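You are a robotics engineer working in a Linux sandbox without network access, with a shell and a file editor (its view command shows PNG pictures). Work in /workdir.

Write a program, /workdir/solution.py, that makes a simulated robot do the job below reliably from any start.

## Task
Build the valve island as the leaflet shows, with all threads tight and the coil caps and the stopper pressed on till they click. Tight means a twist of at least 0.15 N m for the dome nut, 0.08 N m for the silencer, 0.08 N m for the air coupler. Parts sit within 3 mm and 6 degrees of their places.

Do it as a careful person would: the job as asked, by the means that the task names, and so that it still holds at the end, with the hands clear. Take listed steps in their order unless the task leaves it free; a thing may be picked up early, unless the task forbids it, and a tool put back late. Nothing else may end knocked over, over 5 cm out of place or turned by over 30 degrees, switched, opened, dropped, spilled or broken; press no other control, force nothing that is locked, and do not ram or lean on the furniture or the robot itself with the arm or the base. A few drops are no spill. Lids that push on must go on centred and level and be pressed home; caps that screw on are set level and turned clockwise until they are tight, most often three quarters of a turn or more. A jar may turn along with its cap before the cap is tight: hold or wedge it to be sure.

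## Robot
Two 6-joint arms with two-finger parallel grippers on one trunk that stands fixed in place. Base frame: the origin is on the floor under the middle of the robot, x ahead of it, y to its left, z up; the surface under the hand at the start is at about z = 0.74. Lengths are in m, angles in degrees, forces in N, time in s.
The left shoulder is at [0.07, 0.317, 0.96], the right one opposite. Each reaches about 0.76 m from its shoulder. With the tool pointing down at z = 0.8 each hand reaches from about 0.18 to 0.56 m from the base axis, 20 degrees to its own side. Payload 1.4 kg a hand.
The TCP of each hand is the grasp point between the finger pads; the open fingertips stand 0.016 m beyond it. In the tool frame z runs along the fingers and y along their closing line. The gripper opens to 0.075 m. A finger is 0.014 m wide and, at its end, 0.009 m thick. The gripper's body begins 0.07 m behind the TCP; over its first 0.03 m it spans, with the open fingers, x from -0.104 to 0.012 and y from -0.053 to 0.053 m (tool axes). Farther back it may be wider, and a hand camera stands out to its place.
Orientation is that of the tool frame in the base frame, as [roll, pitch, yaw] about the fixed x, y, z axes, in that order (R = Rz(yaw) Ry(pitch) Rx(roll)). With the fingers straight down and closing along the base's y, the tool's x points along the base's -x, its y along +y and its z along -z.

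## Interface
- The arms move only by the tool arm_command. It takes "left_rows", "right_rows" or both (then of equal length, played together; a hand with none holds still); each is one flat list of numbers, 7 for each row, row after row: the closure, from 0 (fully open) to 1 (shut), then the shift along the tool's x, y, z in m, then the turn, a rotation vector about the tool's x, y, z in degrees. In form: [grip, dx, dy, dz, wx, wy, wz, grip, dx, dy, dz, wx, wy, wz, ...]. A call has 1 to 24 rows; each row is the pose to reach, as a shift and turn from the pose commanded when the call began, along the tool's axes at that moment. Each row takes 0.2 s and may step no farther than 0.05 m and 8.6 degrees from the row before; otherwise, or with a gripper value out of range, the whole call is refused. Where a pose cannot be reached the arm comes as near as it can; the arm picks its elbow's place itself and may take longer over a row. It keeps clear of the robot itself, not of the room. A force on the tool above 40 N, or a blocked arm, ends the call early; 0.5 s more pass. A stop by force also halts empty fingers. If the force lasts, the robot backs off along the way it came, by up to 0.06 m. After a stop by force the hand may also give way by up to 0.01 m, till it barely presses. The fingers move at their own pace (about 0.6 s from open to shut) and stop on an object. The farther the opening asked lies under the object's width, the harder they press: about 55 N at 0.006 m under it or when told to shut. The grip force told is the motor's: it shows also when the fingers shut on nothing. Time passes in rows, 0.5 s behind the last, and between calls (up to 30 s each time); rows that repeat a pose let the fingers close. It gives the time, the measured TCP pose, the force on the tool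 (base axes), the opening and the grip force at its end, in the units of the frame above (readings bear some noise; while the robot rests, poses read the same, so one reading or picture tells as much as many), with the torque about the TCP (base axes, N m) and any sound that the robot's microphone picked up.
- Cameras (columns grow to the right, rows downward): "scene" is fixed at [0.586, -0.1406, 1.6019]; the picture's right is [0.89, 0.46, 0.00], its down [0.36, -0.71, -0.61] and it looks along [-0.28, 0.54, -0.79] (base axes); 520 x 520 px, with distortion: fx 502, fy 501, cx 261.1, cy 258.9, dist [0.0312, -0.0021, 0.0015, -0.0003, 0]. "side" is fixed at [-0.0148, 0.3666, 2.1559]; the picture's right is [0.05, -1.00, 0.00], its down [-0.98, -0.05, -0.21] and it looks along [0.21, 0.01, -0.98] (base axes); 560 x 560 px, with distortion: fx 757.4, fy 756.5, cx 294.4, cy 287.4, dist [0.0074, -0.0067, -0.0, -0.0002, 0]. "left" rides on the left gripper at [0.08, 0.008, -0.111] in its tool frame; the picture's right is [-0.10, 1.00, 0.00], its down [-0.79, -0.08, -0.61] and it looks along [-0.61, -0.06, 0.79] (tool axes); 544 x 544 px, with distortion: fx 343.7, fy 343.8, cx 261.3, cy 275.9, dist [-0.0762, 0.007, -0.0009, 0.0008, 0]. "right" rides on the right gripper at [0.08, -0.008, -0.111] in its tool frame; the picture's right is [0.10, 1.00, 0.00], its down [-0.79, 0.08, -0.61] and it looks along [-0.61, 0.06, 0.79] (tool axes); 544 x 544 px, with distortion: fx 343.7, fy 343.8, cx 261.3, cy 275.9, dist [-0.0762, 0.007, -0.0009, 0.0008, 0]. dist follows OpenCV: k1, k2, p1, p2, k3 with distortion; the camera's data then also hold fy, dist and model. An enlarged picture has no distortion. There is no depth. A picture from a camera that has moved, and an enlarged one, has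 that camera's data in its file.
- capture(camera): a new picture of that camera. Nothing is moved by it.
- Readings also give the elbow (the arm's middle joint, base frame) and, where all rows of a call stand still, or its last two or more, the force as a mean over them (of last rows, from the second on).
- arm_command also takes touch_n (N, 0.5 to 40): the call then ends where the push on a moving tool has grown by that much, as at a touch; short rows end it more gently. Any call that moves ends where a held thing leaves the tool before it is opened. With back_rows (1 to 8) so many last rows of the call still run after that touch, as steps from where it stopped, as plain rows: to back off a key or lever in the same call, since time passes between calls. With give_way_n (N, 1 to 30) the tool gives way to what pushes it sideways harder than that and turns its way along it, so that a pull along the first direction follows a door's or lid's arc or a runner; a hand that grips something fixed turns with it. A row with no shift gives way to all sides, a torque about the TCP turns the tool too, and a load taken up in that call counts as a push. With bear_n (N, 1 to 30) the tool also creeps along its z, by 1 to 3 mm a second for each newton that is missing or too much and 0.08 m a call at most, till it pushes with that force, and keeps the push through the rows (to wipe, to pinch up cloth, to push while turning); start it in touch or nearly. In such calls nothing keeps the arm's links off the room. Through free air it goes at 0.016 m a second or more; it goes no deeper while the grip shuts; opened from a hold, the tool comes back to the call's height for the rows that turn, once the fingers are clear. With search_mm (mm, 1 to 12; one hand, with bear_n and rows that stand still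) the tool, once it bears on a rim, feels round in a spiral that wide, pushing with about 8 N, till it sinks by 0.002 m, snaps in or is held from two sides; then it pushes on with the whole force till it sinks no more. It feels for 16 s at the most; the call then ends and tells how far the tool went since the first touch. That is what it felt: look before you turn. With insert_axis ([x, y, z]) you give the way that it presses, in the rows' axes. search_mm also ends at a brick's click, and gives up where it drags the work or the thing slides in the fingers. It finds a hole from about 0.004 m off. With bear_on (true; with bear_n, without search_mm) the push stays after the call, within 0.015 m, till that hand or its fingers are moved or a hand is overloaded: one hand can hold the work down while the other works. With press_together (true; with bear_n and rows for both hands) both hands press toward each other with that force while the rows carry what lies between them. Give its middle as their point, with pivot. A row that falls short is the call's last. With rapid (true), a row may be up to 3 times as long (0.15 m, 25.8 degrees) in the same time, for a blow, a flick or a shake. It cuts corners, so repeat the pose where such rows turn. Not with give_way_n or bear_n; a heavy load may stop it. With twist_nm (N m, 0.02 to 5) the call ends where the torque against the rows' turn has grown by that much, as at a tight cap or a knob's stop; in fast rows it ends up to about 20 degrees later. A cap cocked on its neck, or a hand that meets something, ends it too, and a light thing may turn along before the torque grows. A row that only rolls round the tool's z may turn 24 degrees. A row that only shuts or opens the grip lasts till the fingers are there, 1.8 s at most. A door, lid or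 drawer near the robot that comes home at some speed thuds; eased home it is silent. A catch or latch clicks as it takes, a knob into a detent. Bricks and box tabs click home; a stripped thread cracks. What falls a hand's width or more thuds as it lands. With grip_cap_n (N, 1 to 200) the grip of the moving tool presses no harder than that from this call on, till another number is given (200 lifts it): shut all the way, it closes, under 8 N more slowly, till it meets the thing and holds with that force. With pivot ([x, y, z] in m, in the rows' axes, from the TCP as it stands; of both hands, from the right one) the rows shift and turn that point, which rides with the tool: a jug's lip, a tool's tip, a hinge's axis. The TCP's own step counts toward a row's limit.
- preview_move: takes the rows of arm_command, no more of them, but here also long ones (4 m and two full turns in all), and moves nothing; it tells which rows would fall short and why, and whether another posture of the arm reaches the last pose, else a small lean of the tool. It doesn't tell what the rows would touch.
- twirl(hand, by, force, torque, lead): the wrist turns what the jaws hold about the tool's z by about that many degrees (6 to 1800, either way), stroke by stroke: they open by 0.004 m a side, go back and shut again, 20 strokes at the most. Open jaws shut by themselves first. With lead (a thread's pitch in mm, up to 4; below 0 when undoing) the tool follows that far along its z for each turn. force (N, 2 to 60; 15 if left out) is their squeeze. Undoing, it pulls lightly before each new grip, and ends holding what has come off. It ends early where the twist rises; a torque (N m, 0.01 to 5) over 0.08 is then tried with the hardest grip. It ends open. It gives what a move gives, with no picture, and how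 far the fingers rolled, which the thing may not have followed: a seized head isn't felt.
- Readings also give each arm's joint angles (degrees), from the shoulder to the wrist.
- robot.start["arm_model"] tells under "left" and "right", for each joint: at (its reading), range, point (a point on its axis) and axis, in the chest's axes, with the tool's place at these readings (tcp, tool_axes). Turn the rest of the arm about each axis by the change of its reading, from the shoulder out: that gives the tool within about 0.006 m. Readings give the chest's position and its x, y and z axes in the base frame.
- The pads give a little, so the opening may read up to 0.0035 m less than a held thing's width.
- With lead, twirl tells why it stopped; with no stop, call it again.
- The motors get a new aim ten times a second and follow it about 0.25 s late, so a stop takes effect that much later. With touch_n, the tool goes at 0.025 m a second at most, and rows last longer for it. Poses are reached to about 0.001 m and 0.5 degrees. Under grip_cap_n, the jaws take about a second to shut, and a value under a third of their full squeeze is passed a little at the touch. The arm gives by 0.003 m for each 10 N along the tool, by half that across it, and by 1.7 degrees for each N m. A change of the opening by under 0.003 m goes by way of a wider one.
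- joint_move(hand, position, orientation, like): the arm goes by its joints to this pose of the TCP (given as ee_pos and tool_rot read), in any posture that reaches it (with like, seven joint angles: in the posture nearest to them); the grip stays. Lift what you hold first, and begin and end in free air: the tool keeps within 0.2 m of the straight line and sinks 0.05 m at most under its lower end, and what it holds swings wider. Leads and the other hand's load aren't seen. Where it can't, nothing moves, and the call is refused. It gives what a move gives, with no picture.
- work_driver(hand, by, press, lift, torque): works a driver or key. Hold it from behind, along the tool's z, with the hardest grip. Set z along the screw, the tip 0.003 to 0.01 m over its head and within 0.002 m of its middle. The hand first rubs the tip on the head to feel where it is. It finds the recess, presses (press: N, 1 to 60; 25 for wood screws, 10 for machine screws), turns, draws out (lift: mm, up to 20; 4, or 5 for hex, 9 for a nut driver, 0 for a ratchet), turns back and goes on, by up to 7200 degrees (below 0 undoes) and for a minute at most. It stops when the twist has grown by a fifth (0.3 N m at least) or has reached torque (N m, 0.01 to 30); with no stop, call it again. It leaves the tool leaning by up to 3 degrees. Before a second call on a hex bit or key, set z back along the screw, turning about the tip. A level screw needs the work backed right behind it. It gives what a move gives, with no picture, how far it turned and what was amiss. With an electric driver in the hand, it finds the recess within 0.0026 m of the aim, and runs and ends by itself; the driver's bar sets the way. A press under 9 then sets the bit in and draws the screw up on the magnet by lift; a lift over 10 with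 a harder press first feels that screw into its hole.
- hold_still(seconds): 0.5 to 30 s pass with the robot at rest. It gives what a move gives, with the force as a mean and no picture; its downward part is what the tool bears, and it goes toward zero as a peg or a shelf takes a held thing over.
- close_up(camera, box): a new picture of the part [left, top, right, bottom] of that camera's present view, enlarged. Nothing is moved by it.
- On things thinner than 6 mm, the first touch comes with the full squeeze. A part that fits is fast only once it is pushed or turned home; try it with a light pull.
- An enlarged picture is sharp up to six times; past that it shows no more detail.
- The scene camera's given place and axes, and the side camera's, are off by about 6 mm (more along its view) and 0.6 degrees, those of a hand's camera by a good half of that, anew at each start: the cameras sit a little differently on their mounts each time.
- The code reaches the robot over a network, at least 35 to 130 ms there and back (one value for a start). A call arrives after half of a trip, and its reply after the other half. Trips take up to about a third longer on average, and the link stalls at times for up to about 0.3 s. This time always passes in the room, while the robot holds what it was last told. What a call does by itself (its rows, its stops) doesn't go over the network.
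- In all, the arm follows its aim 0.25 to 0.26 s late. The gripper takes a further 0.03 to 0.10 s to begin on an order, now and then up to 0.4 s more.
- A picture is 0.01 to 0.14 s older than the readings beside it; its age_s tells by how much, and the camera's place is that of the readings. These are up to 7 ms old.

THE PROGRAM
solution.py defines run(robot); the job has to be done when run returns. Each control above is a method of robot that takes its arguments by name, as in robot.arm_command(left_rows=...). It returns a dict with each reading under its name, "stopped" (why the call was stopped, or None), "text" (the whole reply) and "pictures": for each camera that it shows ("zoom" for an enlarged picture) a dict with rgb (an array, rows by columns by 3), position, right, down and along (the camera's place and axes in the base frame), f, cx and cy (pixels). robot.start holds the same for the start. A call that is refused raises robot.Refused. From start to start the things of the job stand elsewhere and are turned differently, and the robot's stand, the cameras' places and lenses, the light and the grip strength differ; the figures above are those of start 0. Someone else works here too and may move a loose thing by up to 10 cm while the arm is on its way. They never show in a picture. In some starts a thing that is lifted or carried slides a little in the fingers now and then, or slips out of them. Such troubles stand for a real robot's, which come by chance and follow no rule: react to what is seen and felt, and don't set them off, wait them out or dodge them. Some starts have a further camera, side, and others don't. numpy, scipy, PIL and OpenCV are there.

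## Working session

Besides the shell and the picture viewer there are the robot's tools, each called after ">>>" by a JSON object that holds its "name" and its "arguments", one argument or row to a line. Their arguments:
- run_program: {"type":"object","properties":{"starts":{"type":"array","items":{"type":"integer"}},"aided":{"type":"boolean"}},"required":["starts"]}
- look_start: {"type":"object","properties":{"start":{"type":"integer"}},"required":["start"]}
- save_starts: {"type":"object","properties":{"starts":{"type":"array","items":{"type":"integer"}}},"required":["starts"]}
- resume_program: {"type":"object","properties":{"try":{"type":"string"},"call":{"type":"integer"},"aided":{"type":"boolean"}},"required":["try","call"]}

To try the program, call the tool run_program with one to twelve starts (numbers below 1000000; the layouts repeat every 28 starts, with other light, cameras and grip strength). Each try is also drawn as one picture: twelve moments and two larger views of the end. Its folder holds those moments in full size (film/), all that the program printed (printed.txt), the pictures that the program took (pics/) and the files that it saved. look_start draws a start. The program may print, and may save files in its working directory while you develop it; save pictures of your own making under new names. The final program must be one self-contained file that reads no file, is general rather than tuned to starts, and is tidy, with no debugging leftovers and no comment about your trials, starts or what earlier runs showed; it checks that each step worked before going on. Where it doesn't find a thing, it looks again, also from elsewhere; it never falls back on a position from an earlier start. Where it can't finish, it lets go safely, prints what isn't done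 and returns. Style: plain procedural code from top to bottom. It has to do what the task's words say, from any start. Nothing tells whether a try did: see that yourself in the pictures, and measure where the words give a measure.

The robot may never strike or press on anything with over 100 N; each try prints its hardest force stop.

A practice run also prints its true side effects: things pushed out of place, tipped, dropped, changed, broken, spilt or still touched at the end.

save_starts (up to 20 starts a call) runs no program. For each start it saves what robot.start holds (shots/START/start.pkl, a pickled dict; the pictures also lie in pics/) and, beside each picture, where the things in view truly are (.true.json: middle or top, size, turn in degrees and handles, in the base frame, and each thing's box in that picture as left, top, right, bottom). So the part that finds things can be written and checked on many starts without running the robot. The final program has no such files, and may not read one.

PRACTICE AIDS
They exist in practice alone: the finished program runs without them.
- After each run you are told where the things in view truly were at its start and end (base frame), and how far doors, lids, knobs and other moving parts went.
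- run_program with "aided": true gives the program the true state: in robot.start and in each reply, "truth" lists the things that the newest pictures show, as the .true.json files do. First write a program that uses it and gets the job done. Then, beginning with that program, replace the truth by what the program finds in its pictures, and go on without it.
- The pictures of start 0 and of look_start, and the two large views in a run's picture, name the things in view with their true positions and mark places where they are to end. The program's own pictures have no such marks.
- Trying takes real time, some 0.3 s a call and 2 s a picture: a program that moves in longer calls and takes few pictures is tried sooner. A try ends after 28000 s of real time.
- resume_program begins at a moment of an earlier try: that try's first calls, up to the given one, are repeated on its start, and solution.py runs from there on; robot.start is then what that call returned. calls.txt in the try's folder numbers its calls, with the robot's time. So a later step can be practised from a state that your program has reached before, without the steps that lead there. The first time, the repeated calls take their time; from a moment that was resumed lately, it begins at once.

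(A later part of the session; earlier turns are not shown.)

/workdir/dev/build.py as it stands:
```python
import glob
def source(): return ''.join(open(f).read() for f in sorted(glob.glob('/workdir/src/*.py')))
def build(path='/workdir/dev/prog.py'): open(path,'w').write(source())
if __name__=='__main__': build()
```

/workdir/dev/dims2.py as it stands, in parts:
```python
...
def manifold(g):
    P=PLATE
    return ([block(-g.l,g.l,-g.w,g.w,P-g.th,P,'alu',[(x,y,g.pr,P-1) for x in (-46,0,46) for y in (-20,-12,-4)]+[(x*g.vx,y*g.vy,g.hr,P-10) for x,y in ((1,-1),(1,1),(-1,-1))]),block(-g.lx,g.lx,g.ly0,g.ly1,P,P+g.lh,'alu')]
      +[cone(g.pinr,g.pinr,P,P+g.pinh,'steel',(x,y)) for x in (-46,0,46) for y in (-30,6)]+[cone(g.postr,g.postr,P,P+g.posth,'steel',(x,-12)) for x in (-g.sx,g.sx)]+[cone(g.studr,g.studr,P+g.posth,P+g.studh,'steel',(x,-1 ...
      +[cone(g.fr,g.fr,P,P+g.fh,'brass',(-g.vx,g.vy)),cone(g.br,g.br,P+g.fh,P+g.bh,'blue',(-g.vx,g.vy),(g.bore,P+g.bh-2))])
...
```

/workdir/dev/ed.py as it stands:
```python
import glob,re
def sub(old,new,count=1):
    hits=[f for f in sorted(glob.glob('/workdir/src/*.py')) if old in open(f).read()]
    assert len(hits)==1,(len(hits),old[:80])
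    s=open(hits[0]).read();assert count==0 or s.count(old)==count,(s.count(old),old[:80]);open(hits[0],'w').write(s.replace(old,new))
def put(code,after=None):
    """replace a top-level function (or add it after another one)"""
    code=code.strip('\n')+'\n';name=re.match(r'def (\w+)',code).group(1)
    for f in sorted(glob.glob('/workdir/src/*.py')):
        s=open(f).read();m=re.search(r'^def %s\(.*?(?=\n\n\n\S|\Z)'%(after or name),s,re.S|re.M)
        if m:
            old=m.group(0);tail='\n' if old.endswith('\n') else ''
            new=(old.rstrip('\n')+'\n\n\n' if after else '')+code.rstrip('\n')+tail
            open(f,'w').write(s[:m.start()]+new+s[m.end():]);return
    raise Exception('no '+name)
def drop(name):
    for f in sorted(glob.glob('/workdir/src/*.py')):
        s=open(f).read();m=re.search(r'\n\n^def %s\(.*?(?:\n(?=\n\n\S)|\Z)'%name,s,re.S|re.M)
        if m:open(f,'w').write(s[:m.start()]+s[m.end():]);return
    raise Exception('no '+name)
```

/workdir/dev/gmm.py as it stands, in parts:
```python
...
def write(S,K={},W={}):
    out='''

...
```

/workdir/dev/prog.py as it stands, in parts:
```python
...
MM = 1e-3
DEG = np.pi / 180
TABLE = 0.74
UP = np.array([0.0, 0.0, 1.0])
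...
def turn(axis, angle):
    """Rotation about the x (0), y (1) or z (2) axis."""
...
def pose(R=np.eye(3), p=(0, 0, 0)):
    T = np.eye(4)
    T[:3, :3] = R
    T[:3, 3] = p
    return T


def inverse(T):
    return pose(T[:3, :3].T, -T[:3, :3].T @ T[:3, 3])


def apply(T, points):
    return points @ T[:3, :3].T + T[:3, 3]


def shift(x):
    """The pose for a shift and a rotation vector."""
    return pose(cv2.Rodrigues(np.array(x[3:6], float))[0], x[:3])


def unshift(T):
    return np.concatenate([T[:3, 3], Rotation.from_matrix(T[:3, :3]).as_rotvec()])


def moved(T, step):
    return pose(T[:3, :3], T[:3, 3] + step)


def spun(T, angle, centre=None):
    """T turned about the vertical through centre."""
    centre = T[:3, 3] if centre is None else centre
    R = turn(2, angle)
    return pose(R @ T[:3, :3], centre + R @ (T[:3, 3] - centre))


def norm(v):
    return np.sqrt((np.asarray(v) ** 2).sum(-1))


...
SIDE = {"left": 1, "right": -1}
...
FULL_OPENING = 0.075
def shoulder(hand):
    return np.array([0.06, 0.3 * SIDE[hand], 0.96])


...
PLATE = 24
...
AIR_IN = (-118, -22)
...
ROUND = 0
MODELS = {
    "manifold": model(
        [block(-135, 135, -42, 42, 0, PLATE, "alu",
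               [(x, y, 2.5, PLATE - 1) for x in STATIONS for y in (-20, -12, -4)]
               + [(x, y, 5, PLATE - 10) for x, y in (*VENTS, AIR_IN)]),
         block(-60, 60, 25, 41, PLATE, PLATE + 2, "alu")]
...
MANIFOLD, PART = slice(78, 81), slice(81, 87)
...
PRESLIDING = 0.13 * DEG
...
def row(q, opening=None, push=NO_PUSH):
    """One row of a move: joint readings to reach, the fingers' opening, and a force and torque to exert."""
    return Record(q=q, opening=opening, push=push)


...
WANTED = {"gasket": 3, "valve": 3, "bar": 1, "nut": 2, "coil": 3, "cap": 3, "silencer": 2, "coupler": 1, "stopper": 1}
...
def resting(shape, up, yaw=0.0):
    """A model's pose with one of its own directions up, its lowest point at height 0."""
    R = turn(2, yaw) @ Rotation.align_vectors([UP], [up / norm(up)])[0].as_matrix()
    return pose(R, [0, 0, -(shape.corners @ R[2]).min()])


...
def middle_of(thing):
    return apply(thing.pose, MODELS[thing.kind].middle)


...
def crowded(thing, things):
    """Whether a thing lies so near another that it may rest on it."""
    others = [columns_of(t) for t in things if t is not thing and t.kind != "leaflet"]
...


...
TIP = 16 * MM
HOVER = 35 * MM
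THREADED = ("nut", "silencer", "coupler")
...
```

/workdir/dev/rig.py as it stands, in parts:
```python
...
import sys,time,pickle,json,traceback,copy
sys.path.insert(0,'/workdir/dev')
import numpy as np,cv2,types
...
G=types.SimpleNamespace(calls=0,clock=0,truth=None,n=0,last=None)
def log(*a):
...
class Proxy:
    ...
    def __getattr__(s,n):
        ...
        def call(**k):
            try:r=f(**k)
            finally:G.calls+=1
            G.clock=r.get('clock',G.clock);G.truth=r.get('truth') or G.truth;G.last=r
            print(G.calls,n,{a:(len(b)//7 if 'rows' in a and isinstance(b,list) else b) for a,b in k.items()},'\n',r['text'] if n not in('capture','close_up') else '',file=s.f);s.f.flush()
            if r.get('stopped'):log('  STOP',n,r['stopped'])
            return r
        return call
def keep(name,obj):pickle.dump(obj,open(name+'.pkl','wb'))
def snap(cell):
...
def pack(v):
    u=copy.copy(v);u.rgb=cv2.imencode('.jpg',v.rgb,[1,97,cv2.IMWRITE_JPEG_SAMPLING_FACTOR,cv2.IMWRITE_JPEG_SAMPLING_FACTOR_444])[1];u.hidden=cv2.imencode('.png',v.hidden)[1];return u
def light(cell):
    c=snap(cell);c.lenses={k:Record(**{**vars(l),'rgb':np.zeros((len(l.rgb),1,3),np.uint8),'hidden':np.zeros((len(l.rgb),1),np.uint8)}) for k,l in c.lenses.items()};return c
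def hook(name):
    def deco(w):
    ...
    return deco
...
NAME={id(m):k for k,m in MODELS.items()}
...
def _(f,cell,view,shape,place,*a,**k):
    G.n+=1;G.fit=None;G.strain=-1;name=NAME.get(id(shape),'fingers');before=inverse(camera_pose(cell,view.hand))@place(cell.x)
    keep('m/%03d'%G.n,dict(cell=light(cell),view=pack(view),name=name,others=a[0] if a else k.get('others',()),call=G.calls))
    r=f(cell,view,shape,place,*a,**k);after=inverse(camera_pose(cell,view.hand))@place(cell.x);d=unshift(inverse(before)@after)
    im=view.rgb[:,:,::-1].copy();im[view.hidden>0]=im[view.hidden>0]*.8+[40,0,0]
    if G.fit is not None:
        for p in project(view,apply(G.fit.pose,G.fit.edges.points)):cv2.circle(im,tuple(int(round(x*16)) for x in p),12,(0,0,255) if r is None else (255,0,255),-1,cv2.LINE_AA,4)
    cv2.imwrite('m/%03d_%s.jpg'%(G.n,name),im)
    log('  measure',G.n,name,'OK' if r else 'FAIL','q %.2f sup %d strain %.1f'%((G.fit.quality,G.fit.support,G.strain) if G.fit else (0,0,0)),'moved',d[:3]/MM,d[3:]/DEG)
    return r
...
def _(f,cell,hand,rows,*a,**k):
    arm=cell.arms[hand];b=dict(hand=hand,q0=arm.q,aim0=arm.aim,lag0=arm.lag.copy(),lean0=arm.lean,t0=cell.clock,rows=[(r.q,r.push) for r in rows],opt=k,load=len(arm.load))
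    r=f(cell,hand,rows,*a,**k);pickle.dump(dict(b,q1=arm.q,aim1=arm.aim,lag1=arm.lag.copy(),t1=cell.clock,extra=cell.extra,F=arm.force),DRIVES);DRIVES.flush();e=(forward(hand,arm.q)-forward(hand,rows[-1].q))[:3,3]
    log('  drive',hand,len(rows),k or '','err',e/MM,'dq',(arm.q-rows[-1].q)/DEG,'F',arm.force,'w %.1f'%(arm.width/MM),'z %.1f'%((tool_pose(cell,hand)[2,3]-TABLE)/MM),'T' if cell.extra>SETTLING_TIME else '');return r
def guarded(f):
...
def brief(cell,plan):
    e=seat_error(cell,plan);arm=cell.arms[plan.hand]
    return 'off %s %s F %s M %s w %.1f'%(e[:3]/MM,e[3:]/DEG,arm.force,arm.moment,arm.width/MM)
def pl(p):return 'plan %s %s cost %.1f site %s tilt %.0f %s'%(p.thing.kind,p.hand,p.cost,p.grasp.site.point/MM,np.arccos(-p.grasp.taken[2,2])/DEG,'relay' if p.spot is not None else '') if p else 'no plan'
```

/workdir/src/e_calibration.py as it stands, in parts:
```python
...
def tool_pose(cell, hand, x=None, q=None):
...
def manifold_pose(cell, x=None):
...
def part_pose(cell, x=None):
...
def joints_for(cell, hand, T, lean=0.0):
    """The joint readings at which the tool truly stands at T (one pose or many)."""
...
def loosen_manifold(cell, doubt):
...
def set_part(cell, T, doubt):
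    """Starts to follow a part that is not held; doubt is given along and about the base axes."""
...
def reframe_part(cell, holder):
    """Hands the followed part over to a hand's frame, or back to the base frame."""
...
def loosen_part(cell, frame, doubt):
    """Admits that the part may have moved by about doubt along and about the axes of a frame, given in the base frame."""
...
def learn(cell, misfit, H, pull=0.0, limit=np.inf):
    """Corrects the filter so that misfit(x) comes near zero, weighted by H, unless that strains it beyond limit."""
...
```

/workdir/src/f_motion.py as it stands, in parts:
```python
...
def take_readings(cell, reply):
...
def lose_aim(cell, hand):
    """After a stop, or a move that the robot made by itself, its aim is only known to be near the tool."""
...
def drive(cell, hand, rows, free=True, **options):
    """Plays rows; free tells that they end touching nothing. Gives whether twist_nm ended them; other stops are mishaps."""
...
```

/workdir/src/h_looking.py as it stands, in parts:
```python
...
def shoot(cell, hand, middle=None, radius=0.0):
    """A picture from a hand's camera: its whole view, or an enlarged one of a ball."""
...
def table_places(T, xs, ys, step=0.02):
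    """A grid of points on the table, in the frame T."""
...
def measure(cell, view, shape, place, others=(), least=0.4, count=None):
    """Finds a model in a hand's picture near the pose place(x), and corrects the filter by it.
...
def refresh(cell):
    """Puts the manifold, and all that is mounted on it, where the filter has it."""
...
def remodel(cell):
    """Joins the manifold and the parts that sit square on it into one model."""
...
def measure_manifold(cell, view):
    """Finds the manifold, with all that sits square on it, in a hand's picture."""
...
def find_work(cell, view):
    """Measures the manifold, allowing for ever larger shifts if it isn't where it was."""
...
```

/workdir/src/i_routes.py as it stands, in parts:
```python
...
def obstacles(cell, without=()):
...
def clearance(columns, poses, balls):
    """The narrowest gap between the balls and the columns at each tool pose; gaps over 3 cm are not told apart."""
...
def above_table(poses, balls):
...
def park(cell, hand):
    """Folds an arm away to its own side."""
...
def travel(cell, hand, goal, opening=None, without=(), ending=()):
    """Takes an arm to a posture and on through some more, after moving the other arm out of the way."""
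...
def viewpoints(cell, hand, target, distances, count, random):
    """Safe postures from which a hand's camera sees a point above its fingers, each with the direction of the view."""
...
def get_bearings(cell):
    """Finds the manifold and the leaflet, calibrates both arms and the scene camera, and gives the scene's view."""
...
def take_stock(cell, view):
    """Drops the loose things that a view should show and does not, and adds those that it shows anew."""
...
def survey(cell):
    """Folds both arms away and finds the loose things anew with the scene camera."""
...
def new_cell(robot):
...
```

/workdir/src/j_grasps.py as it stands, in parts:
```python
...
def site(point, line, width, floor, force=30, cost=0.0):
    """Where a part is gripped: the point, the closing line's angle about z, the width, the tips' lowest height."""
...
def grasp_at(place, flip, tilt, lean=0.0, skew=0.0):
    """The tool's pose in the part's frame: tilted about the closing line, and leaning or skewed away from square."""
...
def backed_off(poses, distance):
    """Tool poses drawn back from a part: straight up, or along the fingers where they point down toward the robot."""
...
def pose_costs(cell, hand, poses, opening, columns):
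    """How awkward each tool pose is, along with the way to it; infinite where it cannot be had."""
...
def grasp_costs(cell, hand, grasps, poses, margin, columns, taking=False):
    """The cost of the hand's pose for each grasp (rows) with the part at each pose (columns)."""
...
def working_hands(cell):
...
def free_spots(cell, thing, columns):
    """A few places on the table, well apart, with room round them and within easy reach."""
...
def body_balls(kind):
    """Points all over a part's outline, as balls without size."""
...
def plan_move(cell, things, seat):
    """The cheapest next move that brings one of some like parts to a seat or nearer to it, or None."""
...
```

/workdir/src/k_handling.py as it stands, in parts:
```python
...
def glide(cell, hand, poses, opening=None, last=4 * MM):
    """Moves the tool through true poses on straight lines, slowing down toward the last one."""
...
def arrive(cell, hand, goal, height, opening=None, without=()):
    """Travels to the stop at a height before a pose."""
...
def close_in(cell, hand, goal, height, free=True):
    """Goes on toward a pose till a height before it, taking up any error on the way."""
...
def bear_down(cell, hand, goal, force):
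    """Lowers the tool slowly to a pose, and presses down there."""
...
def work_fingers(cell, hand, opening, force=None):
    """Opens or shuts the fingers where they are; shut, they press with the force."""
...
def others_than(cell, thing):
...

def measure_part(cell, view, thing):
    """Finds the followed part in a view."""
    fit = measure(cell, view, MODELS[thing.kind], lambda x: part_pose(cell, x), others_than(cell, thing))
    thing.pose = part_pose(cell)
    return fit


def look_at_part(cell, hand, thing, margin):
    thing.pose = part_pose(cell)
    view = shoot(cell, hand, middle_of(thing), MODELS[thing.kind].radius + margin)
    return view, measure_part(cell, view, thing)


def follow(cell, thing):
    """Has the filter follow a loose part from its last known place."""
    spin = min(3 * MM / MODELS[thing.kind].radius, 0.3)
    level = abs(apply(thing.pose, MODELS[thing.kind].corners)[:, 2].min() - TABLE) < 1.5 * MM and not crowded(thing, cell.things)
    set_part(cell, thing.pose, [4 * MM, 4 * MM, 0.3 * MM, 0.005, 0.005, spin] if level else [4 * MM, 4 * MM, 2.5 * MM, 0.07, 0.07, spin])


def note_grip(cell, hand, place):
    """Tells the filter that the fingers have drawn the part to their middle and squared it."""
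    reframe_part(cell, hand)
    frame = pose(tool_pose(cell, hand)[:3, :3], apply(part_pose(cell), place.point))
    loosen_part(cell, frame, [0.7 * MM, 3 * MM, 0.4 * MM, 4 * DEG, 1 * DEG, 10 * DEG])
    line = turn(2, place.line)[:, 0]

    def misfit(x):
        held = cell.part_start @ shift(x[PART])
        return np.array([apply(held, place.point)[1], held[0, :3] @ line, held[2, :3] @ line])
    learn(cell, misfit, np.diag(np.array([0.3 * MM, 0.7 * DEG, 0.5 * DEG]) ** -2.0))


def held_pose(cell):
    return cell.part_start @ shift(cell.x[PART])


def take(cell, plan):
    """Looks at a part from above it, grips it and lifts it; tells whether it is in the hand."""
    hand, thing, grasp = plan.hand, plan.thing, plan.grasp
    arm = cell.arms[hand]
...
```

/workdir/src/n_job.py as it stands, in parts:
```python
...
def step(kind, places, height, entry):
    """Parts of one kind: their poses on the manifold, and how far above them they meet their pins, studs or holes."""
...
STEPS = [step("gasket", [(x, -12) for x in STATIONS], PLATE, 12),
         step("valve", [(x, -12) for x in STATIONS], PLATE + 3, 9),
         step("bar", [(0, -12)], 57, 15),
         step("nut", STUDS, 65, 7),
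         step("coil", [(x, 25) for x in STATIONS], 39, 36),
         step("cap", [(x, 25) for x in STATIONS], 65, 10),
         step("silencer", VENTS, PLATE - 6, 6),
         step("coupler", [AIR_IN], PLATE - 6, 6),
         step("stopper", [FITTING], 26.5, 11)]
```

View /workdir/start0/pics/000_scene.png

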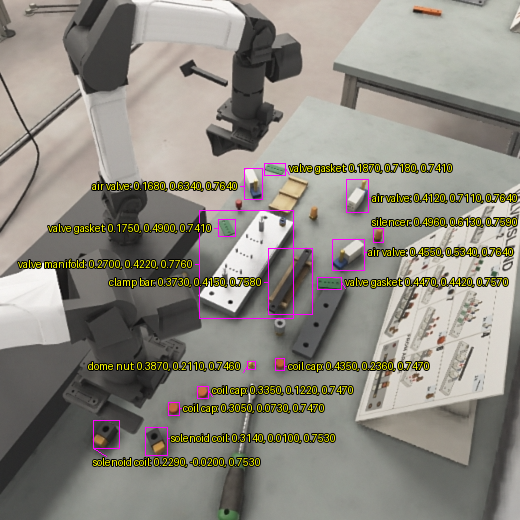

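```bash
cd /workdir; cp -r src src_bak1; cat > dev/t.py <<'EOF'
import sys;sys.path.insert(0,'/workdir/dev')
from ed import *
s=open('src/k_handling.py').read()
s=s[:s.index('def measure_part')]+'''def measure_part(cell, view, thing):
    """Finds the followed part in a view."""
    least = 0.25 if thing.kind == "coupler" else 0.4
    fit = measure(cell, view, MODELS[thing.kind], lambda x: part_pose(cell, x), others_than(cell, thing), least)
    thing.pose = part_pose(cell)
    return fit


def view_part(cell, hand, thing, margin):
    """An enlarged picture of the followed part."""
    thing.pose = part_pose(cell)
    return shoot(cell, hand, middle_of(thing), MODELS[thing.kind].radius + margin)


def held_pose(cell):
    return cell.part_start @ shift(cell.x[PART])


def loosen_grip(cell, doubt):
    """Admits that the held part may have slid between the pads."""
    frame = tool_pose(cell, cell.holder) @ pose(p=0.5 * TIP * UP)
    loosen_part(cell, frame, doubt * np.array([1, 0.1, 1, 10, 50, 10]))


def find_in_hand(cell, view, thing):
    """Measures the held part, allowing for ever larger slides if it isn't where it was."""
    for doubt in (0, 1.5 * MM, 5 * MM):
        loosen_grip(cell, doubt)
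        if measure_part(cell, view, thing):
            cell.arms[cell.holder].load = apply(held_pose(cell), body_balls(thing.kind)[:, :3])
            return
    raise RuntimeError(f"the {thing.kind} is not in the fingers as it was")


def follow(cell, thing):
    """Has the filter follow a loose part from its last known place."""
    spin = min(3 * MM / MODELS[thing.kind].radius, 0.3) if MODELS[thing.kind].symmetry != ROUND or thing.pose[2, 2] < 0.9 else 0.01
    level = abs(apply(thing.pose, MODELS[thing.kind].corners)[:, 2].min() - TABLE) < 1.5 * MM and not crowded(thing, cell.things)
    set_part(cell, thing.pose, [4 * MM, 4 * MM, 0.3 * MM, 0.005, 0.005, spin] if level else [4 * MM, 4 * MM, 2.5 * MM, 0.07, 0.07, spin])


def note_grip(cell, hand, place):
    """Tells the filter that the fingers have drawn the part to their middle and squared it."""
    reframe_part(cell, hand)
    frame = pose(tool_pose(cell, hand)[:3, :3], apply(part_pose(cell), place.point))
    loosen_part(cell, frame, [0.7 * MM, 3 * MM, 0.4 * MM, 4 * DEG, 1 * DEG, 10 * DEG])
    line = turn(2, place.line)[:, 0]

    def misfit(x):
        held = cell.part_start @ shift(x[PART])
        return np.array([apply(held, place.point)[1], held[0, :3] @ line, held[2, :3] @ line])
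    learn(cell, misfit, np.diag(np.array([0.3 * MM, 0.7 * DEG, 0.5 * DEG]) ** -2.0))


def depth_of(thing, tool):
    """How far under a part's top the fingertips stand at a tool pose."""
    return apply(thing.pose, MODELS[thing.kind].corners)[:, 2].max() - apply(tool, TIP * UP)[2]


def best_opening(cell, thing, tool, width):
    """The opening that leaves the fingers most room between a part and all that is round it."""
    openings, columns = np.minimum(width + np.arange(6, 25, 3) * MM, FULL_OPENING), obstacles(cell, [thing])
    gaps = np.array([min(clearance(columns, tool[None], balls)[0], above_table(tool[None], balls)[0] + 7 * MM)
                     for balls in map(hand_balls, openings)])
    return openings[(np.exp((width - openings) / (6 * MM)) + np.exp(-gaps / (3 * MM))).argmin()]


def hover_over(cell, plan):
    """Brings the open fingers over a part and measures it; tells whether the planned grasp still suits it."""
    hand, thing, grasp = plan.hand, plan.thing, plan.grasp
    for attempt in range(3):
        goal = thing.pose @ grasp.taken
        arrive(cell, hand, goal, max(HOVER, depth_of(thing, goal) + 12 * MM), best_opening(cell, thing, goal, grasp.opening))
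        follow(cell, thing)
        if not measure_part(cell, view_part(cell, hand, thing, 0.018), thing):
            cell.things = others_than(cell, thing)
            cell.failures.append(Record(plan=plan, place=middle_of(thing)))
            take_stock(cell, shoot(cell, hand))
            return False
        gap = unshift(inverse(goal) @ thing.pose @ grasp.taken)
        if grasp_costs(cell, hand, [grasp], thing.pose[None], 4 * MM, obstacles(cell, [thing]), True) == np.inf:
            return False
        if norm(gap[:3]) < 7 * MM and norm(gap[3:]) < 6 * DEG:
            return True
    return False


def shut_on(cell, hand, thing, place):
    """Grips a part, and checks its width."""
    work_fingers(cell, hand, 0, place.force)
    if not -2.5 * MM < cell.arms[hand].width - place.width < 4.5 * MM:
        raise RuntimeError(f"the fingers missed the {thing.kind}")


def take(cell, plan):
    """Grips a part and lifts it; gives False where it turns out to lie otherwise than planned."""
    hand, thing, grasp = plan.hand, plan.thing, plan.grasp
    thing.pose, cell.handled = plan.start, thing
    if not hover_over(cell, plan):
        return False
    close_in(cell, hand, thing.pose @ grasp.taken, 12 * MM)
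    measure_part(cell, view_part(cell, hand, thing, 0.01), thing)
    goal = moved(thing.pose @ grasp.taken, UP * (0 if grasp.site.floor else -3 * MM))
    close_in(cell, hand, thing.pose @ grasp.taken, 0 if grasp.site.floor else -3 * MM, bool(grasp.site.floor))
    for attempt in range(2):
        miss = (inverse(goal) @ tool_pose(cell, hand))[:3, 3]
        if grasp.site.floor and norm(miss * [1, 0.7, 1]) > 2.5 * MM:
            glide(cell, hand, [goal], last=2 * MM)
    shut_on(cell, hand, thing, grasp.site)
    note_grip(cell, hand, grasp.site)
    glide(cell, hand, [backed_off(tool_pose(cell, hand), HOVER)], last=0.015)
    find_in_hand(cell, view_part(cell, hand, thing, 0.008), thing)
    return True


def let_go(cell, hand, thing):
    """Opens the fingers a little and draws them up, clear of the part."""
    arm, tool = cell.arms[hand], tool_pose(cell, hand)
    reframe_part(cell, None)
    thing.pose, arm.load = part_pose(cell), np.zeros((0, 3))
    work_fingers(cell, hand, best_opening(cell, thing, tool, arm.width) * 0.7 + arm.width * 0.3)
    glide(cell, hand, [backed_off(tool, max(depth_of(thing, tool) + 12 * MM, 25 * MM))], last=0.015)


def set_down(cell, hand, thing, spot):
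    """Puts the held part at a pose on the table."""
    arrive(cell, hand, spot @ inverse(held_pose(cell)), 20 * MM, without=[thing])
    loosen_grip(cell, 0.3 * MM)
    measure_part(cell, view_part(cell, hand, thing, 0.008), thing)
    close_in(cell, hand, spot @ inverse(held_pose(cell)), -2.5 * MM, False)
    let_go(cell, hand, thing)
    thing.pose = pose(spot[:3, :3], [*thing.pose[:2, 3], spot[2, 3]])


def put_aside(cell, thing):
    """Sets the held part down on a free spot nearby, upright if its grip allows."""
    hand, columns = cell.holder, obstacles(cell, [thing])
    shape, up = MODELS[thing.kind], part_pose(cell)[2, :3]
    attitudes = [np.eye(4), resting(shape, up)]
    poses = np.array([pose(turn(2, yaw), spot) @ T for T in attitudes for spot in free_spots(cell, thing, columns) for yaw in np.arange(12) * 30 * DEG])
    costs = pose_costs(cell, hand, poses @ inverse(held_pose(cell)), cell.arms[hand].width + 8 * MM, columns)
    costs += 3 * np.exp(-clearance(columns, poses, body_balls(thing.kind)) / (8 * MM)) + 3 * norm(poses[:, :3, 3] - part_pose(cell)[:3, 3])
    costs[len(costs) // 2:] += 10
    set_down(cell, hand, thing, poses[costs.argmin()])
'''
open('src/k_handling.py','w').write(s)
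open('src/l_mounting.py','w').write('''

# ---------------------------------------------------------------- fitting parts on the manifold

PRESSED = ("cap", "stopper")


def over_seat(cell, seat, height):
    """The tool's pose that holds the part at a height over a pose on the manifold."""
    return moved(manifold_pose(cell) @ seat, UP * height) @ inverse(held_pose(cell))


def seat_error(cell, seat, x=None):
    """How the followed part lies off a pose on the manifold, along and about the manifold's axes."""
    return unshift(pose(p=-seat[:3, 3]) @ inverse(manifold_pose(cell, x)) @ part_pose(cell, x) @ inverse(pose(seat[:3, :3])))


def look_at_seat(cell, thing, whole=False):
    """Measures the manifold and the held part in one picture, after a wider one if asked."""
    if whole:
        thing.pose = part_pose(cell)
        find_work(cell, shoot(cell, cell.holder))
    view = view_part(cell, cell.holder, thing, max(0.045 - MODELS[thing.kind].radius, 0.012))
    if not measure_manifold(cell, view) and not whole:
        find_work(cell, shoot(cell, cell.holder))
    find_in_hand(cell, view, thing)


def enter(cell, plan, entry):
    """Lowers the held part onto its pins or stud, or into its hole; where it lands beside them, it hops and tries again."""
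    hand, thing, seat = plan.hand, plan.thing, plan.seat
    least = 1.4 * MM if thing.kind in THREADED else 3 * MM
    arrive(cell, hand, over_seat(cell, seat, entry), 22 * MM, without=[thing])
    loosen_grip(cell, 0.3 * MM)
    look_at_seat(cell, thing, True)
    for attempt in range(12):
        if pose_costs(cell, hand, over_seat(cell, seat, 0)[None], cell.arms[hand].width, obstacles(cell, [thing])) == np.inf:
            raise RuntimeError(f"the {thing.kind} has slid too far in the fingers")
        if attempt or norm(seat_error(cell, seat)[:2]) > 6 * MM or norm(seat_error(cell, seat)[3:]) > 4 * DEG:
            arrive(cell, hand, over_seat(cell, seat, entry), 8 * MM, without=[thing])
        else:
            close_in(cell, hand, over_seat(cell, seat, entry), 9 * MM)
        look_at_seat(cell, thing)
        close_in(cell, hand, over_seat(cell, seat, entry), -6 * MM, False)
        loosen_manifold(cell, 0.7 * MM)
        loosen_grip(cell, 0.3 * MM)
        look_at_seat(cell, thing)
        error = seat_error(cell, seat)
        if error[2] < entry - least and norm(error[:2]) < 2.5 * MM:
            learn(cell, lambda x: seat_error(cell, seat, x)[:2], np.eye(2) / (0.4 * MM) ** 2)
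            thing.seat, thing.fast = seat, False
            return
        glide(cell, hand, [moved(tool_pose(cell, hand), UP * (entry + 10 * MM - error[2]))], last=0.01)
        loosen_manifold(cell, 0.7 * MM)
    raise RuntimeError(f"the {thing.kind} does not go onto its seat")


def lower_home(cell, hand, thing, force):
    """Lowers the held part straight down onto its seat, and presses it there."""
    bear_down(cell, hand, moved(tool_pose(cell, hand), -UP * seat_error(cell, thing.seat)[2]), force)


def press_home(cell, hand, thing):
    """Presses the held part down ever harder till it clicks."""
    work_fingers(cell, hand, 0, 55)
    for force in (8, 14, 20, 27):
        if not cell.sounds:
            bear_down(cell, hand, over_seat(cell, thing.seat, 0), force)
    bear_down(cell, hand, tool_pose(cell, hand), 0)
    thing.fast = bool(cell.sounds)


def check_seat(cell, hand, thing):
    """Looks whether a part that was let go sits on its seat; one that does not is loose again."""
    loosen_manifold(cell, 1.5 * MM)
    refresh(cell)
    seat, thing.seat = thing.seat, None
    find_work(cell, shoot(cell, hand))
    for doubt in (1, 3):
        set_part(cell, manifold_pose(cell) @ seat, doubt * np.array([0.7 * MM, 0.7 * MM, 1.5 * MM, 2 * DEG, 2 * DEG, 2 * DEG]))
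        if measure_part(cell, view_part(cell, hand, thing, 0.012), thing):
            break
    else:
        raise RuntimeError(f"the {thing.kind} is not on its seat")
    error = seat_error(cell, seat)
    if norm(error[:3]) > 2.5 * MM or norm(error[3:5]) > 5 * DEG:
        raise RuntimeError(f"the {thing.kind} does not sit right")
    thing.seat = seat
    remodel(cell)


# ---------------------------------------------------------------- screwing

STROKE_STEP = 10 * DEG
TURNING_SITES = {"nut": site((0, 0, 5.5), 90, 10, 3.5, 20), "silencer": site((0, 0, 28), 90, 14.6, 21, 20),
                 "coupler": site((0, 0, 34), 90, 21.8, 26, 20)}
TIGHT = {"nut": 0.15, "silencer": 0.08, "coupler": 0.08}


def stroke_costs(cell, hand, thing, start, width):
    """The cost of each pose of a clockwise turn about a part from a tool pose, with shut and with open fingers."""
    poses = np.array([spun(start, -k * STROKE_STEP, thing.pose[:3, 3]) for k in range(36)])
    columns = obstacles(cell, [thing])
    return [pose_costs(cell, hand, poses, width + margin, columns) for margin in (4 * MM, 10 * MM)]


def longest_stroke(shut, wide):
    """The merit and the angle of the best stroke from the first of some poses."""
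    merits = np.arange(1, 25) * STROKE_STEP - np.cumsum(np.where(shut[1:25] < 2, 0.1 * shut[1:25] ** 2, np.inf)) - 0.4 * wide[1:25]
    return merits.max(), (merits.argmax() + 1) * STROKE_STEP * np.isfinite(merits.max())


def plan_stroke(cell, thing, last_hand):
    """The hand, its pose in the manifold's frame and the angle for the best stroke on a part in its thread."""
    place, best = TURNING_SITES[thing.kind], (-np.inf,)
    for hand, tilt in itertools.product(working_hands(cell), np.array([0, 15, 28, -12]) * DEG):
        start = thing.pose @ grasp_at(place, 0, tilt)
        shut, wide = stroke_costs(cell, hand, thing, start, place.width)
        for k in range(0, 36, 6 if thing.kind == "nut" else 1):
            merit, angle = longest_stroke(np.roll(shut, -k), np.roll(wide, -k))
            merit -= 0.6 * wide[k] + 2 * abs(tilt) + 0.5 * (hand != last_hand)
            if merit > best[0]:
                best = merit, hand, inverse(manifold_pose(cell)) @ spun(start, -k * STROKE_STEP, thing.pose[:3, 3]), angle
    if best[0] == -np.inf:
        raise RuntimeError(f"no hand has room to turn the {thing.kind}")
    return best[1:]


def grip_seated(cell, hand, thing, grip, place):
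    """Grips a part that is on the manifold; grip is the tool's pose in the manifold's frame."""
    for attempt in range(3):
        goal = manifold_pose(cell) @ grip
        arrive(cell, hand, goal, depth_of(thing, goal) + 8 * MM, best_opening(cell, thing, goal, place.width))
        find_work(cell, shoot(cell, hand, middle_of(thing), 0.06))
        if norm((manifold_pose(cell) @ grip - goal)[:3, 3]) < 7 * MM:
            break
    close_in(cell, hand, manifold_pose(cell) @ grip, 0)
    shut_on(cell, hand, thing, place)
    set_part(cell, thing.pose, np.full(6, 0.5 * MM))
    reframe_part(cell, hand)


def turn_held(cell, hand, thing, angle, pace=7 * DEG, **options):
    """Turns the held part clockwise about its own axis, bearing lightly on it."""
    n = int(angle / pace) + 1
    poses = np.array([spun(tool_pose(cell, hand), -angle * k / n, part_pose(cell)[:3, 3]) for k in range(n + 1)])
    lean = np.clip(np.diff(joints_for(cell, hand, poses), axis=0) / PRESLIDING, -1, 1)
    postures = list(joints_for(cell, hand, poses[1:], lean))
    return drive(cell, hand, [row(q, push=np.r_[-2 * UP, 0, 0, 0]) for q in postures + postures[-1:]], False, **options)


def tighten(cell, hand, thing):
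    thing.fast = True


def screw_in(cell, hand, thing):
    """Turns a part in its thread, stroke by stroke, till it is tight."""
    for stroke in range(40):
        if cell.holder is None:
            hand, grip, angle = plan_stroke(cell, thing, hand)
            grip_seated(cell, hand, thing, grip, TURNING_SITES[thing.kind])
        else:
            angle = longest_stroke(*stroke_costs(cell, hand, thing, tool_pose(cell, hand), cell.arms[hand].width))[1]
        if angle and turn_held(cell, hand, thing, angle, twist_nm=0.1):
            tighten(cell, hand, thing)
        error = seat_error(cell, thing.seat)
        thing.seat = spun(thing.seat, error[5])
        let_go(cell, hand, thing)
        loosen_manifold(cell, 2 * MM)
        refresh(cell)
        if thing.fast:
            return hand
    raise RuntimeError(f"the {thing.kind} does not come tight")
''')
s=open('src/n_job.py').read().replace('step("coupler", [AIR_IN], PLATE - 6, 6)','step("coupler", [AIR_IN], PLATE - 6, 6.9)')
s+='''

def occupant(cell, seat):
    """The part that is on a seat, if any."""
    return next((t for t in cell.things if t.kind == seat.kind and t.seat is not None and norm((t.seat - seat.pose)[:2, 3]) < 5 * MM), None)


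def is_done(cell, seat):
    return occupant(cell, seat) is not None and occupant(cell, seat).fast


def loose_parts(cell, kind):
    return [t for t in cell.things if t.kind == kind and t.seat is None]


def search(cell, kind):
    """Looks for a loose part of a kind: with the scene camera, then all over the table with those of the hands."""
    survey(cell)
    random = np.random.default_rng(len(cell.failures))
    targets = list(table_places(cell.bench, (-0.45, 0.45), (-0.06, 0.24), 0.15))
    near = cell.things[0].pose[:3, 3] if cell.handled is None else middle_of(cell.handled)
    while targets and not loose_parts(cell, kind):
        near = targets.pop(norm(np.array(targets) - near).argmin())
        hand = min(working_hands(cell), key=lambda hand: norm(near - shoulder(hand)))
        q, rays = viewpoints(cell, hand, near, (0.22, 0.32), 500, random)
        if len(q):
            travel(cell, hand, q[(rays[:, 2] + 0.1 * norm(q - cell.arms[hand].q)).argmin()], FULL_OPENING)
            take_stock(cell, shoot(cell, hand))
    if not loose_parts(cell, kind):
        raise RuntimeError(f"no {kind} is to be found")


def free_hands(cell):
    """Lets go of what is held, on its seat or on the table, and draws the open fingers up."""
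    if cell.holder is not None and cell.arms[cell.holder].width > 3 * MM:
        if cell.handled.seat is None:
            glide(cell, cell.holder, [backed_off(tool_pose(cell, cell.holder), 20 * MM)], last=0.015)
            put_aside(cell, cell.handled)
        else:
            let_go(cell, cell.holder, cell.handled)
    cell.holder = None
    for hand, arm in cell.arms.items():
        arm.load = np.zeros((0, 3))
        if arm.opening == 0:
            work_fingers(cell, hand, min(arm.width + 10 * MM, FULL_OPENING))
        if tool_pose(cell, hand)[2, 3] < TABLE + 0.1:
            glide(cell, hand, [backed_off(tool_pose(cell, hand), HOVER)], last=0.015)


def recover(cell):
    """After a mishap: frees the hands, forgets where the parts near it were, and looks anew."""
    free_hands(cell)
    if cell.handled is not None:
        place = middle_of(cell.handled)
        cell.things = [t for t in cell.things if t.seat is not None or t.kind not in WANTED or norm(middle_of(t) - place) > 0.08]
    loosen_manifold(cell, 2 * MM)
    survey(cell)


def work_on(cell, seat):
    """Does the next thing that a seat needs: finds a part, moves it nearer, or fits and fastens it."""
    thing, hand = occupant(cell, seat), None
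    if thing is None:
        if not loose_parts(cell, seat.kind):
            search(cell, seat.kind)
        plan = plan_move(cell, loose_parts(cell, seat.kind), seat)
        if plan is None:
            raise RuntimeError(f"no grasp is open on a {seat.kind}")
        thing, hand = plan.thing, plan.hand
        if not take(cell, plan):
            return
        if plan.spot is not None:
            return set_down(cell, hand, thing, plan.spot)
        cell.sounds = ""
        enter(cell, plan, seat.entry)
    cell.handled = thing
    if thing.kind in THREADED:
        hand = screw_in(cell, hand, thing)
    elif cell.holder is None:
        thing.seat = None
        return
    else:
        if thing.kind in PRESSED:
            press_home(cell, hand, thing)
        else:
            bear_down(cell, hand, over_seat(cell, thing.seat, 0), 3)
            thing.fast = True
        let_go(cell, hand, thing)
    check_seat(cell, hand, thing)


def finish_seat(cell, seat):
    """Works on a seat till it is done, or too many tries have failed."""
    for attempt in range(12):
        try:
            work_on(cell, seat)
        except (RuntimeError, cell.robot.Refused) as mishap:
            print(f"{seat.kind}: {mishap}")
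            recover(cell)
        if is_done(cell, seat):
            return
    raise RuntimeError(f"the {seat.kind} could not be fitted")


def run(robot):
    cell = new_cell(robot)
    try:
        take_stock(cell, get_bearings(cell))
        for seat in itertools.chain(*STEPS):
            finish_seat(cell, seat)
    except (RuntimeError, robot.Refused) as mishap:
        print(f"Giving up: {mishap}")
        free_hands(cell)
    for hand in SIDE:
        park(cell, hand)
    missing = [seat.kind for seat in itertools.chain(*STEPS) if not is_done(cell, seat)]
    print("Not done: " + ", ".join(missing) if missing else "The valve island is built.")
'''
open('src/n_job.py','w').write(s)
EOF
python dev/t.py; python - <<'EOF'
s=open('/workdir/dev/rig.py').read()
s=s.replace("name=NAME.get(id(shape),'fingers')","name='work' if shape is cell.work else NAME.get(id(shape),'fingers')")
s=s.replace("def light(cell):\n    c=snap(cell);","def light(cell):\n    c=snap(cell);c.failures=[];c.work=None;")
s=s.replace("e=seat_error(cell,plan);arm=cell.arms[plan.hand]","e=seat_error(cell,plan.seat);arm=cell.arms[plan.hand]")
s=s.replace("    r=f(cell,hand,rows,*a,**k);pickle.dump","    r=f(cell,hand,rows,*a,**k);pickle.dump").replace("'F',arm.force,'w %.1f'","'F',arm.force,'Mz %.2f'%arm.moment[2],'w %.1f'")
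s=s.replace("            if r.get('stopped'):log('  STOP',n,r['stopped'])","            if r.get('stopped'):log('  STOP',n,r['stopped'])\n            if 'heard:' in r['text']:log('  HEARD',r['text'].partition('heard:')[2].partition('\\n')[0])")
s+='''
START=int(os.getcwd().split('start')[-1]) if 'start' in os.getcwd() else 0
def where(t):return '%s %s up %s'%(t.kind,np.round(t.pose[:3,3]/MM-[0,0,740]),t.pose[2,:3])
@hook('plan_move')
def _(f,cell,*a,**k):
    p=f(cell,*a,**k);log(pl(p),where(p.thing) if p else '');return p
@hook('work_on')
def _(f,cell,seat):
    log('WORK',seat.kind,seat.pose[:2,3]/MM);G.seat=seat
    try:return f(cell,seat)
    except Exception as e:
        log('MISHAP',repr(e),'in',[x.name for x in traceback.extract_tb(e.__traceback__) if x.name not in('_','<lambda>')][1:]);keep('mishap%d'%G.calls,light(cell));raise
@hook('enter')
def _(f,cell,plan,*a):
    G.plan=plan;G.looks=0;r=f(cell,plan,*a);log('ENTERED',plan.thing.kind,'tries',G.looks//2,brief(cell,plan));return r
@hook('look_at_seat')
def _(f,cell,*a,**k):
    r=f(cell,*a,**k);G.looks+=1;log('  seat',brief(cell,G.plan));return r
@hook('check_seat')
def _(f,cell,hand,thing,*a):
    seat=thing.seat
    try:return f(cell,hand,thing,*a)
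    finally:e=seat_error(cell,seat);log('CHECK',thing.kind,e[:3]/MM,e[3:]/DEG,'manifold',cell.x[MANIFOLD]/[MM,MM,DEG])
@hook('shut_on')
def _(f,cell,hand,thing,place):
    o=cell.arms[hand].width;d=(inverse(tool_pose(cell,hand))@thing.pose)
    try:return f(cell,hand,thing,place)
    finally:log('  shut',thing.kind,'from %.1f to %.1f (%.1f)'%(o/MM,cell.arms[hand].width/MM,place.width/MM),'site in tool',apply(d,place.point)/MM)
@hook('take_stock')
def _(f,cell,view,*a):
    old=list(cell.things);G.stock=getattr(G,'stock',0)+1;keep('stock%02d'%G.stock,dict(cell=light(cell),view=pack(view)));r=f(cell,view,*a)
    gone=[t for t in old if all(t is not u for u in cell.things)];new=[t for t in cell.things if all(t is not u for u in old)]
    log('STOCK',G.stock,view.hand,'gone',[where(t) for t in gone],'new',[where(t) for t in new] if len(new)<9 else len(new),'missing',{k:n-sum(t.kind==k for t in cell.things) for k,n in WANTED.items() if n!=sum(t.kind==k for t in cell.things)});return r
@hook('plan_stroke')
def _(f,cell,*a):
    r=f(cell,*a);log(' stroke',r[0],'angle %.0f tilt %.0f'%(r[2]/DEG,np.arccos(-r[1][2,2])/DEG),'manifold',cell.x[MANIFOLD]/[MM,MM,DEG]);return r
@hook('turn_held')
def _(f,cell,hand,thing,*a,**k):
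    T=tool_pose(cell,hand);r=f(cell,hand,thing,*a,**k);d=unshift(tool_pose(cell,hand)@inverse(T))[5];d=d if d<.5 else d-2*np.pi;thing.total=getattr(thing,'total',0)-d
    e=seat_error(cell,thing.seat);log(' turned %.0f total %.0f'%(-d/DEG,thing.total/DEG),r,'off',e[:3]/MM,e[3:5]/DEG,'F',cell.arms[hand].force,'M',cell.arms[hand].moment,'w %.1f'%(cell.arms[hand].width/MM));return r
'''
open('/workdir/dev/rig.py','w').write(s)
EOF
cat > dev/exp11.py <<'EOF'
from rig import *
@hook('tighten')
def _(f,cell,hand,thing):
    arm=cell.arms[hand];robot=cell.robot
    for F in (20,55):
        work_fingers(cell,hand,0,F)
        for j in range(10):
            take_readings(cell,robot.arm_command(**{hand+'_rows':[1.,0,0,0,0,0,2.]*3}))
            log('  more',F,'q6 %.1f'%(arm.q[5]/DEG),'M',arm.moment,'F',arm.force,'w %.1f'%(arm.width/MM))
    take_readings(cell,robot.arm_command(**{hand+'_rows':[1.,0,0,0,0,0,-4]*3}));log('  back','q6 %.1f'%(arm.q[5]/DEG),'M',arm.moment);lose_aim(cell,hand)
    thing.fast=True
@guarded
def run(robot):
    cell=new_cell(robot);take_stock(cell,get_bearings(cell))
    todo={24:STEPS[0]+STEPS[1]+STEPS[2]+STEPS[3][:1],1:STEPS[6][:1],7:STEPS[7]+STEPS[8],3:STEPS[0][:1]+STEPS[1][:1]+STEPS[4][:1]+STEPS[5][:1]}[START]
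    for s in todo:finish_seat(cell,s)
EOF
echo "import sys;sys.path.insert(0,'/workdir/dev')
from exp11 import run" > solution.py; python dev/build.py; python -c "
import sys;sys.path.insert(0,'dev');import prog"
```

```text
(no output)
```

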